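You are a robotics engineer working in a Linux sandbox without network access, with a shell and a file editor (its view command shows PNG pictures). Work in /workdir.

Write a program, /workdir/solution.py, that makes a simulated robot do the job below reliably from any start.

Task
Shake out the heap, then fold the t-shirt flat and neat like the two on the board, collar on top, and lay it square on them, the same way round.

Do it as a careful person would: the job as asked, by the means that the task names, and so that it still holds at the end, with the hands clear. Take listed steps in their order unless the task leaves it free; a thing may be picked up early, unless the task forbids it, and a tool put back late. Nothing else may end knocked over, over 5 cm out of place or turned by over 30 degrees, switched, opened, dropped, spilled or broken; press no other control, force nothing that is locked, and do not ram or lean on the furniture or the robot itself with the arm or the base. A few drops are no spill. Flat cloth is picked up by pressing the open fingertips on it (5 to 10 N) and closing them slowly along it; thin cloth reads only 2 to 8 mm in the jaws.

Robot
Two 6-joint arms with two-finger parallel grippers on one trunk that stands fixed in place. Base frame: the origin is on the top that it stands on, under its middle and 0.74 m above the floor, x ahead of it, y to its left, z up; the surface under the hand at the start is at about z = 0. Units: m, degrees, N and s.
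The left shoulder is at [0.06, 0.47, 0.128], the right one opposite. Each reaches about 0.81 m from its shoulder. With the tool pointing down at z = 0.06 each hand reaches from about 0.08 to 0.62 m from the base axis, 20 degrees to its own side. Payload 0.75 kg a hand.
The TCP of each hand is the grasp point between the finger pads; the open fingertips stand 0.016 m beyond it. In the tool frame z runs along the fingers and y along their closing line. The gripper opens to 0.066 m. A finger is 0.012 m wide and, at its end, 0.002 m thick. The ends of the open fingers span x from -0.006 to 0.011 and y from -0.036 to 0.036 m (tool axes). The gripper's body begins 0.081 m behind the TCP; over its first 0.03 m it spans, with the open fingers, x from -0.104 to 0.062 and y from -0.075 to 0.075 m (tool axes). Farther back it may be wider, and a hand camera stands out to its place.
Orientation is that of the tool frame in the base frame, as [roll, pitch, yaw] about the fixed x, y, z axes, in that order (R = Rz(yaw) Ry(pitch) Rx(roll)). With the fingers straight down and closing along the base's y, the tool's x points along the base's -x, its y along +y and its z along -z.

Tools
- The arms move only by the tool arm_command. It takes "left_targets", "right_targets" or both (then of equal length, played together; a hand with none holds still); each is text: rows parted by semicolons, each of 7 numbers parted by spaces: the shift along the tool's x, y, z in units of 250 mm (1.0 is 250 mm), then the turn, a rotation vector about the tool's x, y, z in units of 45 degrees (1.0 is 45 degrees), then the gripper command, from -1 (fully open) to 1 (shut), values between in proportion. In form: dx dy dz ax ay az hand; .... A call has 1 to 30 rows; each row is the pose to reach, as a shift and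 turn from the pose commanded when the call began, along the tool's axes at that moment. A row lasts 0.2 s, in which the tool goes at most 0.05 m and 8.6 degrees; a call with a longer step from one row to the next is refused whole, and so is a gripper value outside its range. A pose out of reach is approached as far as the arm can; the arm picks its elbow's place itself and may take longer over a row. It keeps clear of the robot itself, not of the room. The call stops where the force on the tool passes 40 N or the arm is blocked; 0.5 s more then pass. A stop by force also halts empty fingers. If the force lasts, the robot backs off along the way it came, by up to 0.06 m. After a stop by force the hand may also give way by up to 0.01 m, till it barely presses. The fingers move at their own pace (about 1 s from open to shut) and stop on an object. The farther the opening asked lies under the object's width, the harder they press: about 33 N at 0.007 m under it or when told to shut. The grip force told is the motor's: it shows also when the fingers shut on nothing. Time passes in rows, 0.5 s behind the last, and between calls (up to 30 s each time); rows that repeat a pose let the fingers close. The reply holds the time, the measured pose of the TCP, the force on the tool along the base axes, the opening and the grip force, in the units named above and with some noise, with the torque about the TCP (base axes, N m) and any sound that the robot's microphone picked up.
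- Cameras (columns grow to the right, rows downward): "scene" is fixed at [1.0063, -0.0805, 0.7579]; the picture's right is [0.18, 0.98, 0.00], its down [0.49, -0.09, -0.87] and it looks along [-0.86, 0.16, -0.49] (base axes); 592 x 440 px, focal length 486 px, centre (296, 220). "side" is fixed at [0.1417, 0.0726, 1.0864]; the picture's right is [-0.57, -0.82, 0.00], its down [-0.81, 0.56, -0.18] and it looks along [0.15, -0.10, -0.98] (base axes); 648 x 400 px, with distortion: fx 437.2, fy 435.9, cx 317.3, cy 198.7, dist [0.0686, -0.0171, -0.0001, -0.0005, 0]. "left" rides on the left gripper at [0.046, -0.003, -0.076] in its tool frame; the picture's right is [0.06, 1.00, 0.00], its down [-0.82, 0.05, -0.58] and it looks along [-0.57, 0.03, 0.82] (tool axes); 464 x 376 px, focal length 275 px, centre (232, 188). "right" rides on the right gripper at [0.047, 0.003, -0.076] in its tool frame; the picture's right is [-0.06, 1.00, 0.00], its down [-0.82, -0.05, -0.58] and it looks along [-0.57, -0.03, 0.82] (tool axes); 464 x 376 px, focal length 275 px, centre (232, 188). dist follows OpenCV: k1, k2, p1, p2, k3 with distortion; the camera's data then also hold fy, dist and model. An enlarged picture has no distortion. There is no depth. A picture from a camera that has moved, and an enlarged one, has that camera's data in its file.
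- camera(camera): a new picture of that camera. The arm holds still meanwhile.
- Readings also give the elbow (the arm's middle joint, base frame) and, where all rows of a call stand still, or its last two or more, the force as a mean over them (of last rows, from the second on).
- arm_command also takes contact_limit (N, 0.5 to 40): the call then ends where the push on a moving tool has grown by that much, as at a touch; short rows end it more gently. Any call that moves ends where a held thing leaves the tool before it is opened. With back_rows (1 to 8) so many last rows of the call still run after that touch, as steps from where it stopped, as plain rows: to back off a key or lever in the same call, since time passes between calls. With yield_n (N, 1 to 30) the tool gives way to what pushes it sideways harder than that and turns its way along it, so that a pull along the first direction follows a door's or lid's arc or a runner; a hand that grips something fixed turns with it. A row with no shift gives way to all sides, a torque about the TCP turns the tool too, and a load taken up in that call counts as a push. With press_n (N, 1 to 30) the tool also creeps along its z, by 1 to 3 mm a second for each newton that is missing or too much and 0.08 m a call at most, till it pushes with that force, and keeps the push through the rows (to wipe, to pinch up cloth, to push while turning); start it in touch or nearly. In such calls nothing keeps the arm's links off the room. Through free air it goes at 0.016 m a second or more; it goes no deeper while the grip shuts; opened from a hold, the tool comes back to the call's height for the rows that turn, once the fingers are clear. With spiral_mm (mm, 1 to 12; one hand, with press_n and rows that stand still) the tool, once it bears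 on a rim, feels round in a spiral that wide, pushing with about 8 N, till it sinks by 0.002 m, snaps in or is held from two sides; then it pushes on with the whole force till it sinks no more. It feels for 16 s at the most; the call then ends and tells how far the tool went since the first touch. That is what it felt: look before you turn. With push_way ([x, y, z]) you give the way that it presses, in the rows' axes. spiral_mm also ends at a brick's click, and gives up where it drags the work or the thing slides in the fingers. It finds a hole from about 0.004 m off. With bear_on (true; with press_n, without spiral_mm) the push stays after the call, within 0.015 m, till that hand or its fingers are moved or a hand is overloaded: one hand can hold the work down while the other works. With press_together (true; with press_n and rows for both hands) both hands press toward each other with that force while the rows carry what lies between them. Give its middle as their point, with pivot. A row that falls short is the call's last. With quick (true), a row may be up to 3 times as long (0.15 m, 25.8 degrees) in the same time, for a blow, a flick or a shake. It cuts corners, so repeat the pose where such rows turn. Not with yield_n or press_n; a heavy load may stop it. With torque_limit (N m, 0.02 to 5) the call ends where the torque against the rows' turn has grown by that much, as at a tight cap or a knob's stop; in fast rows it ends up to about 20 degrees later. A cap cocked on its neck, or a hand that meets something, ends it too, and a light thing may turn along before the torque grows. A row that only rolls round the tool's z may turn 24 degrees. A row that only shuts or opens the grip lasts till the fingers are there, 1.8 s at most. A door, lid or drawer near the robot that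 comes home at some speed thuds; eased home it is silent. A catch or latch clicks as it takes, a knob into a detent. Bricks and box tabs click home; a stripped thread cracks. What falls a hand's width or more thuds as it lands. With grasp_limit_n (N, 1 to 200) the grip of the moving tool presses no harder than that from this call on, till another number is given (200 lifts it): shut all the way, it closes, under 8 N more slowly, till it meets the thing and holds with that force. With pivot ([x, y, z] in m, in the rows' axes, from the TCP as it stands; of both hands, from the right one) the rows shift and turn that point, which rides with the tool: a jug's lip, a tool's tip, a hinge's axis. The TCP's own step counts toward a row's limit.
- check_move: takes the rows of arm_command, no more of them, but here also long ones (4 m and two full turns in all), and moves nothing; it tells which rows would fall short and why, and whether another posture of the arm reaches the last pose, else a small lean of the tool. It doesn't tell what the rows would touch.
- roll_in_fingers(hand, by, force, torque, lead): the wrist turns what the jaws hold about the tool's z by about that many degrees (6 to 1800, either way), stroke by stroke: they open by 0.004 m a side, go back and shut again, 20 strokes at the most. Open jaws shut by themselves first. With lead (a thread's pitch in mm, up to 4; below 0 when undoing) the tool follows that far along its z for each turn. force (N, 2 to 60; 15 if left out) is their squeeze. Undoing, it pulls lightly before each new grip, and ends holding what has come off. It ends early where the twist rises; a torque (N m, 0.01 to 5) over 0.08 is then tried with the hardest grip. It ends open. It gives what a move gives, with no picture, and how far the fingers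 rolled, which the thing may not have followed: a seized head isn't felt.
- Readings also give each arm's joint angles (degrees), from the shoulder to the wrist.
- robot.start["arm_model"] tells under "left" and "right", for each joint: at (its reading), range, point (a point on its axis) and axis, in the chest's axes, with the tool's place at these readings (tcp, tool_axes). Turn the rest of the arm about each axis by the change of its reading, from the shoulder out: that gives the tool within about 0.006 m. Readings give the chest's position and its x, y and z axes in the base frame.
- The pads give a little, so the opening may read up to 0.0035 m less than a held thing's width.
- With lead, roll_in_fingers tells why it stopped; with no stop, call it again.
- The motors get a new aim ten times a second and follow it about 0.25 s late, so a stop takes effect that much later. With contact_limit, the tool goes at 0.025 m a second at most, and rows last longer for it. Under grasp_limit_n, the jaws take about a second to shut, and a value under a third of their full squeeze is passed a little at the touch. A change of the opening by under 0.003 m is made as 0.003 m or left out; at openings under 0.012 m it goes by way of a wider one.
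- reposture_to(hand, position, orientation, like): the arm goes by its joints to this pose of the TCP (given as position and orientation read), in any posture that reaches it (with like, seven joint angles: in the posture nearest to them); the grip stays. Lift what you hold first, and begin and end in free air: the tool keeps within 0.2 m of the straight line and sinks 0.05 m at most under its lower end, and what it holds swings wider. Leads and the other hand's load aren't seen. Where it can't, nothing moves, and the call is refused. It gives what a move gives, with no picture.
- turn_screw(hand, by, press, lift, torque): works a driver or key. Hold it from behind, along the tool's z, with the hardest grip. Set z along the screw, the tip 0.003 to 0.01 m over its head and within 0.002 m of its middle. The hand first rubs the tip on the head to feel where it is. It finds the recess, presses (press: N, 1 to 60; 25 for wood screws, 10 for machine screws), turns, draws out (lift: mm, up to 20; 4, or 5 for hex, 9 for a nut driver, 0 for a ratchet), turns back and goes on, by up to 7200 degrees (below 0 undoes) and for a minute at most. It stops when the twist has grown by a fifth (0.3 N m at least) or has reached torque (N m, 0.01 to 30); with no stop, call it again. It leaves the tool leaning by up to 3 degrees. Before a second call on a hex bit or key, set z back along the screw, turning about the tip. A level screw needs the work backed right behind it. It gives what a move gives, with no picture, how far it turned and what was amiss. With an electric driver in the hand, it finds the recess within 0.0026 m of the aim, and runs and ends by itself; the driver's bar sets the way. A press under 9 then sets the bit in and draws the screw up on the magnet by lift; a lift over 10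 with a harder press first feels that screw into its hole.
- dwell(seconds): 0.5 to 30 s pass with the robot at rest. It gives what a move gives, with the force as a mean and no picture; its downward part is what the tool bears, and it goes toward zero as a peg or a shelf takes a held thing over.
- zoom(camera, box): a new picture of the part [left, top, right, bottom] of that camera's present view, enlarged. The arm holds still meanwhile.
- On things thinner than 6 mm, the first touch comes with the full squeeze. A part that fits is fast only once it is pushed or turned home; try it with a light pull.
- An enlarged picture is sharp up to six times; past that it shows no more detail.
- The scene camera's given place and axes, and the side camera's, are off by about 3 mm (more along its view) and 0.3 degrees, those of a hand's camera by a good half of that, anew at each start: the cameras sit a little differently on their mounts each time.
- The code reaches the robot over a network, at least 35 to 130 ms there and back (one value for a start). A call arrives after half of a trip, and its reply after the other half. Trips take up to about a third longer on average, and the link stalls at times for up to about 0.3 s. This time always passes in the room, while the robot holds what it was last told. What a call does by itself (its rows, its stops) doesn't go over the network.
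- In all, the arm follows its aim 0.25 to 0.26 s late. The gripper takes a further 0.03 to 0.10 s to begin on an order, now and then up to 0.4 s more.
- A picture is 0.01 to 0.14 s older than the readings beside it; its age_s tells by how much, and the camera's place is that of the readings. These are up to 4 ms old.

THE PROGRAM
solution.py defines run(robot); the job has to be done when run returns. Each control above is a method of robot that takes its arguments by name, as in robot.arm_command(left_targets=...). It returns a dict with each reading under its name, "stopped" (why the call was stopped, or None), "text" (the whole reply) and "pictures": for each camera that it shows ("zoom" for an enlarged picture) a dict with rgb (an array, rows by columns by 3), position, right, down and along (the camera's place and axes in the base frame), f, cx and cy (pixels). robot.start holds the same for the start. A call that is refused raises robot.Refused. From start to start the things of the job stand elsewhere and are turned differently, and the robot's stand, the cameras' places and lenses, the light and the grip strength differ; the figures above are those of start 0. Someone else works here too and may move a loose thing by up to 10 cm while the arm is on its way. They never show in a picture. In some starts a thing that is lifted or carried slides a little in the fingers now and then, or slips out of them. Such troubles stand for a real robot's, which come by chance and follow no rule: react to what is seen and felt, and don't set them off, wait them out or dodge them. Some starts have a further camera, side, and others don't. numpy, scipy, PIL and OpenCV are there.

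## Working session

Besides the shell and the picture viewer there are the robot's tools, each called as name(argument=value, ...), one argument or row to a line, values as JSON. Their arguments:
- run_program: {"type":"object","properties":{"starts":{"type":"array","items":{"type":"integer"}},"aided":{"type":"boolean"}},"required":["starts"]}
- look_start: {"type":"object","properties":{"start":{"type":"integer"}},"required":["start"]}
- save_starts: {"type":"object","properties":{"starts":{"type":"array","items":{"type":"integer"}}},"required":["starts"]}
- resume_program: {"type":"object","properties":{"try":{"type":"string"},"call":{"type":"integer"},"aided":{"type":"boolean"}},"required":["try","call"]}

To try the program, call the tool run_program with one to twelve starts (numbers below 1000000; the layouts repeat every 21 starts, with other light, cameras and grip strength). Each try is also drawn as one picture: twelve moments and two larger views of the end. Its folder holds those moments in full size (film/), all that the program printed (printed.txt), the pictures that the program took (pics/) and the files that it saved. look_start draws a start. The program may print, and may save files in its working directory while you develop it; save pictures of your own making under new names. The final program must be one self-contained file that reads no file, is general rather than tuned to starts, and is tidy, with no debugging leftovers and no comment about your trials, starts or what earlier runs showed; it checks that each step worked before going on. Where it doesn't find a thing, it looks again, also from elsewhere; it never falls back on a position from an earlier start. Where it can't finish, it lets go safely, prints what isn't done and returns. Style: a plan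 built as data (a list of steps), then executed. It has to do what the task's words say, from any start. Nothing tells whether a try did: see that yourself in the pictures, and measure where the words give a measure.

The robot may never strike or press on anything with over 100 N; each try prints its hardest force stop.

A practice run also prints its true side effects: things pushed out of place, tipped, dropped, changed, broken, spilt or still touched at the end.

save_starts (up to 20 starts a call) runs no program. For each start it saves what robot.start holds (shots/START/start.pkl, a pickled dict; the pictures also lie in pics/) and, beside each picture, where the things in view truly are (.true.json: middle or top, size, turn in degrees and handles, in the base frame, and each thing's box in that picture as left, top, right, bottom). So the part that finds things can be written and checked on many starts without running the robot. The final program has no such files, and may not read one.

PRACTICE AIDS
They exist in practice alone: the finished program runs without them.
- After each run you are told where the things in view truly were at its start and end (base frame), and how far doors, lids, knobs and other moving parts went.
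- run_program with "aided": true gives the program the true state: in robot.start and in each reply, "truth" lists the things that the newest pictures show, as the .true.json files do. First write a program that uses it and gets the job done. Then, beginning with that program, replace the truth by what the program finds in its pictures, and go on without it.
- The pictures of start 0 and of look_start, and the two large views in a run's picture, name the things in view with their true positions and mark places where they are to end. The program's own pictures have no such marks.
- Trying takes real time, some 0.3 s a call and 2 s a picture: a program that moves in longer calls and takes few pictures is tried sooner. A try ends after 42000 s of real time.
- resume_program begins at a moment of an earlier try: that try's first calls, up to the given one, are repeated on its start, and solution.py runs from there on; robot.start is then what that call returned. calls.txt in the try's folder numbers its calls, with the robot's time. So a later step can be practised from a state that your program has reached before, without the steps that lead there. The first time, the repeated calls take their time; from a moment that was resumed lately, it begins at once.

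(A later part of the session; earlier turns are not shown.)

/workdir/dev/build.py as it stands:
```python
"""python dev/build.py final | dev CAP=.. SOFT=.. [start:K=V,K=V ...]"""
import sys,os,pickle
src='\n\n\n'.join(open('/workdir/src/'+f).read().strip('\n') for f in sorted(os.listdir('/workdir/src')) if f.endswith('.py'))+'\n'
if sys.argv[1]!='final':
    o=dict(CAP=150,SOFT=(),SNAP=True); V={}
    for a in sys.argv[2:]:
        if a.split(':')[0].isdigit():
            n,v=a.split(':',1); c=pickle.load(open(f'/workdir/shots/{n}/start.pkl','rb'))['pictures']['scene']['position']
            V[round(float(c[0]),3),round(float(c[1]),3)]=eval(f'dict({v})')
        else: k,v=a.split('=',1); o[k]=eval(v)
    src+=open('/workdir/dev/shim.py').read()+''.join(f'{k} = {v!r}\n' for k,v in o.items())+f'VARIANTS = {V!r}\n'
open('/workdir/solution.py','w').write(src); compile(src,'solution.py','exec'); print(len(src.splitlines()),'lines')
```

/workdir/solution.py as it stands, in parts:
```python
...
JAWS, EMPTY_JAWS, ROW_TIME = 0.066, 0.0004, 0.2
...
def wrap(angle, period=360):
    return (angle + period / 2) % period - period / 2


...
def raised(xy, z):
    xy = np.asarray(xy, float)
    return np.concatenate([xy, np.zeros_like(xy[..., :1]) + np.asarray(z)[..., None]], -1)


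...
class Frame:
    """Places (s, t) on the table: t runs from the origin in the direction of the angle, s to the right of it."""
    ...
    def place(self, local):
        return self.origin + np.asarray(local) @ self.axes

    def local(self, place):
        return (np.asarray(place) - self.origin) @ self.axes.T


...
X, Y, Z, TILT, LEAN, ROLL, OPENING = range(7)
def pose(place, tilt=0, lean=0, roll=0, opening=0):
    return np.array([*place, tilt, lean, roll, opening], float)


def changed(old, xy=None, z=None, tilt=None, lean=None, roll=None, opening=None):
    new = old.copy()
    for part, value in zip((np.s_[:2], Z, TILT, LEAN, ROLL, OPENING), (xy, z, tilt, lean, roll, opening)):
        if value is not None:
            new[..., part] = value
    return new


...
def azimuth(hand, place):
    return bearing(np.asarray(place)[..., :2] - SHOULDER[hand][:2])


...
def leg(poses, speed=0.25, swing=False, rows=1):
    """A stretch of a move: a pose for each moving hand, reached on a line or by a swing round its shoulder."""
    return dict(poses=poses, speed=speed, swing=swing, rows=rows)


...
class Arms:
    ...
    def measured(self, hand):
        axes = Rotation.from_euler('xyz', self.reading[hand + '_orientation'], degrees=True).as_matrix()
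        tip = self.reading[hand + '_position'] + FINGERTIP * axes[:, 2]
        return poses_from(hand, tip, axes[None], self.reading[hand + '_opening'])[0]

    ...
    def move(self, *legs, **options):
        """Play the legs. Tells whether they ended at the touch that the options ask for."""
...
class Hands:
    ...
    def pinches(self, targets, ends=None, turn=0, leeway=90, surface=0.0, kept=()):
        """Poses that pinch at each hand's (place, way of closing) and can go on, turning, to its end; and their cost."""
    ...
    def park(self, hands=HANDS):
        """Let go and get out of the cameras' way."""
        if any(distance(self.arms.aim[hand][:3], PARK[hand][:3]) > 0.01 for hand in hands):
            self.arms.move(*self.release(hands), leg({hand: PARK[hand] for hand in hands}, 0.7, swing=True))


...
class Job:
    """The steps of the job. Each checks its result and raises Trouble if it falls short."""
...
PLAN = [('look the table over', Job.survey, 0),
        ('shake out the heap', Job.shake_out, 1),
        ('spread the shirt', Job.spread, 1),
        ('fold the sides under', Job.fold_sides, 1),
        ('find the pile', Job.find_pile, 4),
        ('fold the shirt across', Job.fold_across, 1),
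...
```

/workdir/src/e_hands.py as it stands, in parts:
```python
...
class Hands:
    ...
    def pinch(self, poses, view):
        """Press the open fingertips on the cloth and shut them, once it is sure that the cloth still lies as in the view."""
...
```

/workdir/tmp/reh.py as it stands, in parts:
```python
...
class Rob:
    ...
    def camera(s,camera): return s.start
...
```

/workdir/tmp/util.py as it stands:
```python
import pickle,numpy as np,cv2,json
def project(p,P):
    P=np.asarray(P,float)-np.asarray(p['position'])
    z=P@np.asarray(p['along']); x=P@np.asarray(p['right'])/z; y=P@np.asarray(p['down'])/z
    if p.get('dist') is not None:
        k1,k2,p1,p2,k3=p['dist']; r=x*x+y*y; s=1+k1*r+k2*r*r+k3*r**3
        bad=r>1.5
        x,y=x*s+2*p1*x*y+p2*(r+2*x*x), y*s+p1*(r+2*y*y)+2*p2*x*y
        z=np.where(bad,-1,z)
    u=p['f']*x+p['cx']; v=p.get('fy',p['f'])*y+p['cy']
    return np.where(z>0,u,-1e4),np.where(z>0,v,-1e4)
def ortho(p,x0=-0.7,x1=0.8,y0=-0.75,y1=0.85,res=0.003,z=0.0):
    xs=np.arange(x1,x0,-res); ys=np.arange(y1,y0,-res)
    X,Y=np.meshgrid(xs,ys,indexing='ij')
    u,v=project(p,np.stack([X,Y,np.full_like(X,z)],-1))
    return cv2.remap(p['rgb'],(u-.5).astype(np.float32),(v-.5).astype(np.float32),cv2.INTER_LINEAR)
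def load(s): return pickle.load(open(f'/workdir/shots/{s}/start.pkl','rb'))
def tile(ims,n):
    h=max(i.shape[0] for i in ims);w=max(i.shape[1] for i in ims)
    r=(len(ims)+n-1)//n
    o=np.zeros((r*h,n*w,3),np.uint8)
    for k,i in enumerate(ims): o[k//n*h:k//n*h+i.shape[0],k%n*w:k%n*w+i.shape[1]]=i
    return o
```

run_program(
  starts=[1,3,6],
  aided=true,
)

```text
start 1: the program ran to its end; ended at 12 s after 10 calls; force stops 0; side effects: shirt board was pushed out of place; picture: runs/009_start1/film.png
truly, at the start (base frame, m): junior t-shirt middle [0.027, -0.199, 0.035], its own corners (two of the hem, then the upper outer ends) [[-0.033, -0.253, 0.002], [0.008, -0.186, 0.001], [0.109, -0.256, 0.001], [-0.067, -0.19, 0.003]], the middle of its top edge [0.13, -0.172, 0.002], 17% lying open; shirt tub middle [0.446, -0.274, 0.045], turned 38.0 degrees
truly, at the end (base frame, m): junior t-shirt middle [0.027, -0.199, 0.035], its own corners (two of the hem, then the upper outer ends) [[-0.033, -0.253, 0.002], [0.008, -0.186, 0.001], [0.109, -0.256, 0.001], [-0.067, -0.19, 0.003]], the middle of its top edge [0.13, -0.172, 0.002], 17% lying open; folded junior t-shirt middle [-0.176, 0.185, 0.04], turned -39.0 degrees; folded junior t-shirt middle [-0.18, 0.185, 0.019], turned -40.0 degrees; shirt board middle [-0.175, 0.185, 0.005], turned -39.0 degrees; shirt tub middle [0.446, -0.274, 0.045], turned 38.0 degrees
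first [([-0.215, 0.145, 0.04], -37.0), ([-0.219, 0.144, 0.019], -38.0), ([-0.215, 0.144, 0.005], -38.0)] [2.8, 3.3, -2.5] [-0.111  0.3    0.259]
push
down [([-0.219, 0.144, 0.019], -38.0), ([-0.215, 0.144, 0.005], -38.0), ([-0.215, 0.145, 0.04], -37.0)] [-3.8, -3.8, 9.1] [-0.32   0.005  0.01 ]
None
moved [([-0.185, 0.18, 0.019], -40.0), ([-0.18, 0.18, 0.005], -39.0), ([-0.181, 0.18, 0.04], -39.0)] [-5.6, -7.7, 4.5] [-0.27   0.066  0.009]
end [([-0.176, 0.185, 0.04], -39.0), ([-0.18, 0.185, 0.019], -40.0), ([-0.175, 0.185, 0.005], -39.0)] [-2.5, -2.0, 2.8] [-0.12   0.294  0.266]

start 3: the program ran to its end; ended at 10 s after 10 calls; force stops 0; side effects: none; picture: runs/009_start3/film.png
truly, at the start (base frame, m): junior t-shirt middle [0.027, -0.199, 0.035], its own corners (two of the hem, then the upper outer ends) [[-0.033, -0.253, 0.002], [0.008, -0.186, 0.001], [0.109, -0.256, 0.001], [-0.067, -0.19, 0.003]], the middle of its top edge [0.13, -0.172, 0.002], 17% lying open; shirt tub middle [0.436, -0.32, 0.045], turned 59.0 degrees
truly, at the end (base frame, m): junior t-shirt middle [0.027, -0.199, 0.035], its own corners (two of the hem, then the upper outer ends) [[-0.033, -0.253, 0.002], [0.008, -0.186, 0.001], [0.109, -0.256, 0.001], [-0.067, -0.19, 0.003]], the middle of its top edge [0.13, -0.172, 0.002], 17% lying open; folded junior t-shirt middle [-0.181, 0.186, 0.04], turned -51.0 degrees; folded junior t-shirt middle [-0.186, 0.186, 0.019], turned -53.0 degrees; shirt board middle [-0.182, 0.184, 0.005], turned -52.0 degrees; shirt tub middle [0.436, -0.32, 0.045], turned 59.0 degrees
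first [([-0.217, 0.152, 0.04], -52.0), ([-0.221, 0.153, 0.019], -53.0), ([-0.217, 0.152, 0.005], -52.0)] [2.4, 4.4, -4.8] [-0.11   0.293  0.262]
drag
down [([-0.218, 0.152, 0.032], -52.0), ([-0.221, 0.152, 0.017], -53.0), ([-0.217, 0.152, 0.005], -52.0)] [-0.8, -0.9, 8.2] [-0.213  0.149  0.046]
None
moved [([-0.186, 0.181, 0.032], -51.0), ([-0.19, 0.181, 0.017], -52.0), ([-0.186, 0.18, 0.005], -52.0)] [-5.7, -5.8, 7.4] [-0.182  0.178  0.045]
end [([-0.181, 0.186, 0.04], -51.0), ([-0.186, 0.186, 0.019], -53.0), ([-0.182, 0.184, 0.005], -52.0)] [-1.5, -3.1, 2.8] [-0.109  0.293  0.266]

start 6: the program ran to its end; ended at 10 s after 10 calls; force stops 0; side effects: none; picture: runs/009_start6/film.png
truly, at the start (base frame, m): junior t-shirt middle [-0.006, -0.19, 0.035], its own corners (two of the hem, then the upper outer ends) [[0.054, -0.136, 0.002], [0.013, -0.203, 0.001], [-0.087, -0.133, 0.001], [0.088, -0.199, 0.003]], the middle of its top edge [-0.108, -0.217, 0.002], 17% lying open; shirt tub middle [0.391, -0.333, 0.045], turned 49.0 degrees
truly, at the end (base frame, m): junior t-shirt middle [-0.006, -0.19, 0.035], its own corners (two of the hem, then the upper outer ends) [[0.054, -0.136, 0.002], [0.013, -0.203, 0.001], [-0.087, -0.133, 0.001], [0.088, -0.199, 0.003]], the middle of its top edge [-0.108, -0.217, 0.002], 17% lying open; folded junior t-shirt middle [-0.217, 0.173, 0.04], turned -60.0 degrees; folded junior t-shirt middle [-0.22, 0.175, 0.019], turned -61.0 degrees; shirt board middle [-0.215, 0.174, 0.005], turned -60.0 degrees; shirt tub middle [0.391, -0.333, 0.045], turned 49.0 degrees
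first [([-0.215, 0.175, 0.04], -60.0), ([-0.219, 0.176, 0.019], -61.0), ([-0.215, 0.175, 0.005], -60.0)] [1.3, 1.5, -2.8] [-0.11   0.294  0.262]
margin
down [([-0.217, 0.173, 0.033], -60.0), ([-0.22, 0.175, 0.018], -61.0), ([-0.215, 0.174, 0.005], -60.0)] [-0.6, 0.8, 5.3] [-0.093  0.243  0.024]
None
moved [([-0.217, 0.173, 0.04], -60.0), ([-0.22, 0.175, 0.019], -61.0), ([-0.215, 0.174, 0.005], -60.0)] [-3.0, -3.2, -2.2] [-0.054  0.268  0.008]
end [([-0.217, 0.173, 0.04], -60.0), ([-0.22, 0.175, 0.019], -61.0), ([-0.215, 0.174, 0.005], -60.0)] [3.6, 2.4, -3.5] [-0.107  0.295  0.27 ]
```

```bash
cd /workdir
cat > dev/e6.py <<'E'


def run(robot):
    job = Job(robot); A = job.arms
    def B():
        T = [t for t in A.reading['truth'] if 'own_corners' not in t and 'tub' not in t['name']]
        T.sort(key=lambda t: t['centre'][2]); return [Frame(t['centre'][:2], t['yaw'] + 90) for t in T]
    job.hands.park()
    g = np.array([-0.25, 0.15]); spot = Frame(g, azimuth('left', g)).place((0, -0.2))
    look = {'left': pose(raised(spot, 0.27), tilt=-8, opening=JAWS)}
    A.move(leg(look, 0.5, swing=True)); A.reading = robot.camera(camera='left')
    def act(local, z, closing, shift, turn, n, opening=JAWS):
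        A.move(leg(look, 0.6)); A.reading = robot.camera(camera='left')
        F = B()[0]; place = F.place(local)
        p = job.hands.pinches({'left': (place, F.axes[closing])}, leeway=0, surface=z, turn=turn)[0]['left']; p[OPENING] = opening
        at = lambda h: {'left': changed(p, z=z + h)}
        A.move(leg(at(0.13), 0.5), leg(at(0.03), 0.3))
        A.move(leg(at(0.006), 0.1), leg(at(0.006), rows=4), press_n=n or 2)
        q = A.aim['left'].copy(); m0 = A.measured('left'); end = q[:2] + np.array(shift) @ F.axes
        e = changed(q, xy=end, roll=q[ROLL] - turn + wrap(azimuth('left', end) - azimuth('left', q)), z=q[Z] + (0 if n else 0.002))
        try: A.move(leg({'left': e}, 0.08, rows=6), leg({'left': e}, rows=1), **({'press_n': n} if n else {}))
        except Trouble as x: print(x)
        G = B(); m = A.measured('left')
        print(local, shift, turn, f'N={n}', '->', (F.local(G[0].origin) * 1000).round(), round(G[0].angle - F.angle), 'hand', (F.local(m[:2]) - F.local(m0[:2])).round(3), 'z', m[Z].round(3), 'top', (G[0].local(G[-1].origin) * 1000).round(), round(G[-1].angle - G[0].angle))
        A.move(leg({'left': changed(A.aim['left'], z=0.16)}, 0.3))
    yaw = round(B()[0].angle - 90); x = B()[0].origin[0]
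    lane = {-38: 0, -52: 1, -60: 2}.get(yaw, 3); print(lane, B()[0].origin, B()[0].angle)
    L = [[((0, 0), .05, 0, (0, 0), -30, 8), ((0, 0), .05, 0, (0, 0), 30, 16), ((0, 0), .05, 0, (0, 0), -30, 4), ((0, 0), .05, 0, (-.08, -.05), -30, 8)],
         [((0, 0), .05, 0, (-.08, -.05), -25, 15), ((0, .09), .05, 0, (.08, 0), -25, 4), ((0, -.09), .05, 0, (.06, 0), 25, 8), ((0, -.09), .05, 1, (-.08, 0), -25, 8)],
         [((.15, -.12), 0, 1, (-.11, 0), 0, 0, 0), ((-.15, .12), 0, 1, (.09, 0), 0, 0, 0), ((-.15, -.12), 0, 1, (.09, 0), 0, 0, 0)],
         [((0.05, .175), 0, 0, (0, -.11), 0, 0, 0), ((0, -.175), 0, 0, (0, .11), 0, 0), ((0, .175), 0, 0, (-.03, -.1), 20, 0)]][lane]
    for a in L:
        try: act(*a)
        except Trouble as x: print('T', x)
E
python dev/build.py final; cat dev/e6.py >> solution.py
```

```text
1174 lines
```

run_program(
  starts=[1,3,6,2],
  aided=true,
)

```text
start 1: the program ran to its end; ended at 31 s after 27 calls; force stops 0; side effects: none; picture: runs/010_start1/film.png
truly, at the start (base frame, m): junior t-shirt middle [0.027, -0.199, 0.035], its own corners (two of the hem, then the upper outer ends) [[-0.033, -0.253, 0.002], [0.008, -0.186, 0.001], [0.109, -0.256, 0.001], [-0.067, -0.19, 0.003]], the middle of its top edge [0.13, -0.172, 0.002], 17% lying open; shirt tub middle [0.446, -0.274, 0.045], turned 38.0 degrees
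truly, at the end (base frame, m): junior t-shirt middle [0.027, -0.199, 0.035], its own corners (two of the hem, then the upper outer ends) [[-0.033, -0.253, 0.002], [0.008, -0.186, 0.001], [0.109, -0.256, 0.001], [-0.067, -0.19, 0.003]], the middle of its top edge [0.13, -0.172, 0.002], 17% lying open; folded junior t-shirt middle [-0.263, 0.156, 0.039], turned -39.0 degrees; folded junior t-shirt middle [-0.265, 0.156, 0.019], turned -41.0 degrees; shirt board middle [-0.261, 0.156, 0.005], turned -40.0 degrees; shirt tub middle [0.446, -0.274, 0.045], turned 38.0 degrees
0 [-0.215  0.144] 52.0
(0, 0) (0, 0) -30 N=8 -> [5. 9.] 0 hand [-0.002 -0.004] z 0.048 top [-1.  1.] 0
(0, 0) (0, 0) 30 N=16 -> [ -1. -15.] 1 hand [-0.     0.001] z 0.045 top [-1. -2.] 1
(0, 0) (0, 0) -30 N=4 -> [ 7. 12.] -1 hand [-0.001 -0.001] z 0.05 top [-1. -1.] 1
(0, 0) (-0.08, -0.05) -30 N=8 -> [-56. -35.] 0 hand [-0.065 -0.05 ] z 0.049 top [-2. -1.] 1

start 3: the program ran to its end; ended at 34 s after 27 calls; force stops 0; side effects: none; picture: runs/010_start3/film.png
truly, at the start (base frame, m): junior t-shirt middle [0.027, -0.199, 0.035], its own corners (two of the hem, then the upper outer ends) [[-0.033, -0.253, 0.002], [0.008, -0.186, 0.001], [0.109, -0.256, 0.001], [-0.067, -0.19, 0.003]], the middle of its top edge [0.13, -0.172, 0.002], 17% lying open; shirt tub middle [0.436, -0.32, 0.045], turned 59.0 degrees
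truly, at the end (base frame, m): junior t-shirt middle [0.027, -0.199, 0.035], its own corners (two of the hem, then the upper outer ends) [[-0.033, -0.253, 0.002], [0.008, -0.186, 0.001], [0.109, -0.256, 0.001], [-0.067, -0.19, 0.003]], the middle of its top edge [0.13, -0.172, 0.002], 17% lying open; folded junior t-shirt middle [-0.263, 0.135, 0.039], turned -64.0 degrees; folded junior t-shirt middle [-0.265, 0.136, 0.019], turned -65.0 degrees; shirt board middle [-0.26, 0.134, 0.005], turned -65.0 degrees; shirt tub middle [0.436, -0.32, 0.045], turned 59.0 degrees
1 [-0.217  0.152] 38.0
(0, 0) (-0.08, -0.05) -25 N=15 -> [-56. -36.] -4 hand [-0.059 -0.048] z 0.044 top [-1. -2.] 1
(0, 0.09) (0.08, 0) -25 N=4 -> [55.  8.] -11 hand [0.072 0.001] z 0.045 top [-2. -1.] 1
(0, -0.09) (0.06, 0) 25 N=8 -> [ 32. -17.] 8 hand [ 0.044 -0.007] z 0.047 top [-1. -2.] 1
(0, -0.09) (-0.08, 0) -25 N=8 -> [-33.   3.] -4 hand [-0.053  0.002] z 0.043 top [-2. -2.] 1

start 6: the program ran to its end; ended at 22 s after 18 calls; force stops 0; side effects: none; picture: runs/010_start6/film.png
truly, at the start (base frame, m): junior t-shirt middle [-0.006, -0.19, 0.035], its own corners (two of the hem, then the upper outer ends) [[0.054, -0.136, 0.002], [0.013, -0.203, 0.001], [-0.087, -0.133, 0.001], [0.088, -0.199, 0.003]], the middle of its top edge [-0.108, -0.217, 0.002], 17% lying open; shirt tub middle [0.391, -0.333, 0.045], turned 49.0 degrees
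truly, at the end (base frame, m): junior t-shirt middle [-0.006, -0.19, 0.035], its own corners (two of the hem, then the upper outer ends) [[0.054, -0.136, 0.002], [0.013, -0.203, 0.001], [-0.087, -0.133, 0.001], [0.088, -0.199, 0.003]], the middle of its top edge [-0.108, -0.217, 0.002], 17% lying open; folded junior t-shirt middle [-0.176, 0.205, 0.04], turned -64.0 degrees; shirt board middle [-0.176, 0.204, 0.005], turned -64.0 degrees; shirt tub middle [0.391, -0.333, 0.045], turned 49.0 degrees
2 [-0.215  0.175] 30.0
(0.15, -0.12) (-0.11, 0) 0 N=0 -> [-36.  25.] -13 hand [-0.083  0.006] z -0.005 top [0. 0.] 1
T a move fell short
(-0.15, -0.12) (0.09, 0) 0 N=0 -> [33. 25.] 12 hand [0.086 0.004] z -0.004 top [-1.  0.] 0

start 2: the program ran to its end; ended at 20 s after 18 calls; force stops 1, the hardest at 65 N; side effects: shirt board was pushed out of place; picture: runs/010_start2/film.png
truly, at the start (base frame, m): junior t-shirt middle [0.027, -0.199, 0.035], its own corners (two of the hem, then the upper outer ends) [[-0.033, -0.253, 0.002], [0.008, -0.186, 0.001], [0.109, -0.256, 0.001], [-0.067, -0.19, 0.003]], the middle of its top edge [0.13, -0.172, 0.002], 17% lying open; shirt tub middle [0.463, -0.283, 0.045], turned 43.0 degrees
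truly, at the end (base frame, m): junior t-shirt middle [0.027, -0.199, 0.035], its own corners (two of the hem, then the upper outer ends) [[-0.033, -0.253, 0.002], [0.008, -0.186, 0.001], [0.109, -0.256, 0.001], [-0.067, -0.19, 0.003]], the middle of its top edge [0.13, -0.172, 0.002], 17% lying open; folded junior t-shirt middle [-0.177, 0.231, 0.04], turned -31.0 degrees; folded junior t-shirt middle [-0.18, 0.23, 0.019], turned -32.0 degrees; shirt board middle [-0.176, 0.231, 0.005], turned -31.0 degrees; shirt tub middle [0.463, -0.283, 0.045], turned 43.0 degrees
3 [-0.22   0.157] 57.0
a move was stopped: stopped in row 3 (left hand): the force on the tool passed its limit at 65 N (the readings are from after the stop); the commanded pose is now the measured one
(0.05, 0.175) (0, -0.11) 0 N=0 -> [0. 0.] 0 hand [-0.    -0.002] z -0.003 top [-1.  1.] 1
(0, -0.175) (0, 0.11) 0 N=0 -> [-4. 80.] 2 hand [0.004 0.106] z -0.005 top [0. 0.] 0
T a move fell short
```

```bash
cd /workdir
cd tmp; python - <<'E'
from util import *
ims=[]
for n in range(21):
    p=load(n)['pictures']['scene']
    if len(ims)<4 and (p['position'][0]<0.3 or n==0): ims.append(cv2.resize(p['rgb'],(440,330))); print(n,p['position'])
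cv2.imwrite('o.png',tile(ims,4)[...,::-1])
E
```

```text
0 [ 1.0063 -0.0805  0.7579]
2 [-0.411   0.1198  0.7282]
3 [-0.3215 -0.4017  0.7556]
6 [-0.4795 -0.0426  0.6436]
```

View /workdir/tmp/o.png

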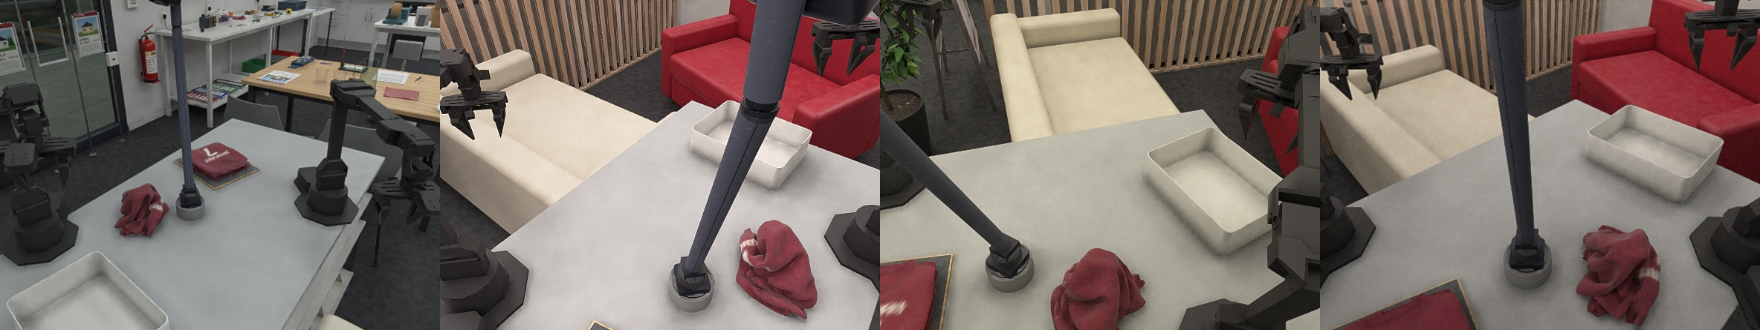

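```bash
cd /workdir; cp -r src src_v3 2>/dev/null; wc -l src/* dev/* sim/*.py
```

```text
   148 src/a_base.py
   211 src/b_arms.py
   137 src/c_eyes.py
   162 src/d_shape.py
   213 src/e_hands.py
   301 src/f_job.py
    12 dev/build.py
    28 dev/dry.py
    18 dev/e1.py
    27 dev/e2.py
    82 dev/e3.py
    50 dev/e4.py
    30 dev/e5.py
    34 dev/e6.py
   157 dev/lib0.py
    93 dev/shim.py
   353 sim/cloth.py
   269 sim/fake.py
   100 sim/h.py
   174 sim/jit.py
    21 sim/l1.py
    32 sim/l2.py
    13 sim/l3.py
    12 sim/l4.py
    71 sim/lab.py
    18 sim/mkheap.py
    18 sim/mkheap1.py
    26 sim/t1.py
     7 sim/t2.py
    30 sim/t3.py
    19 sim/t4.py
     8 sim/whole.py
  2874 total
```

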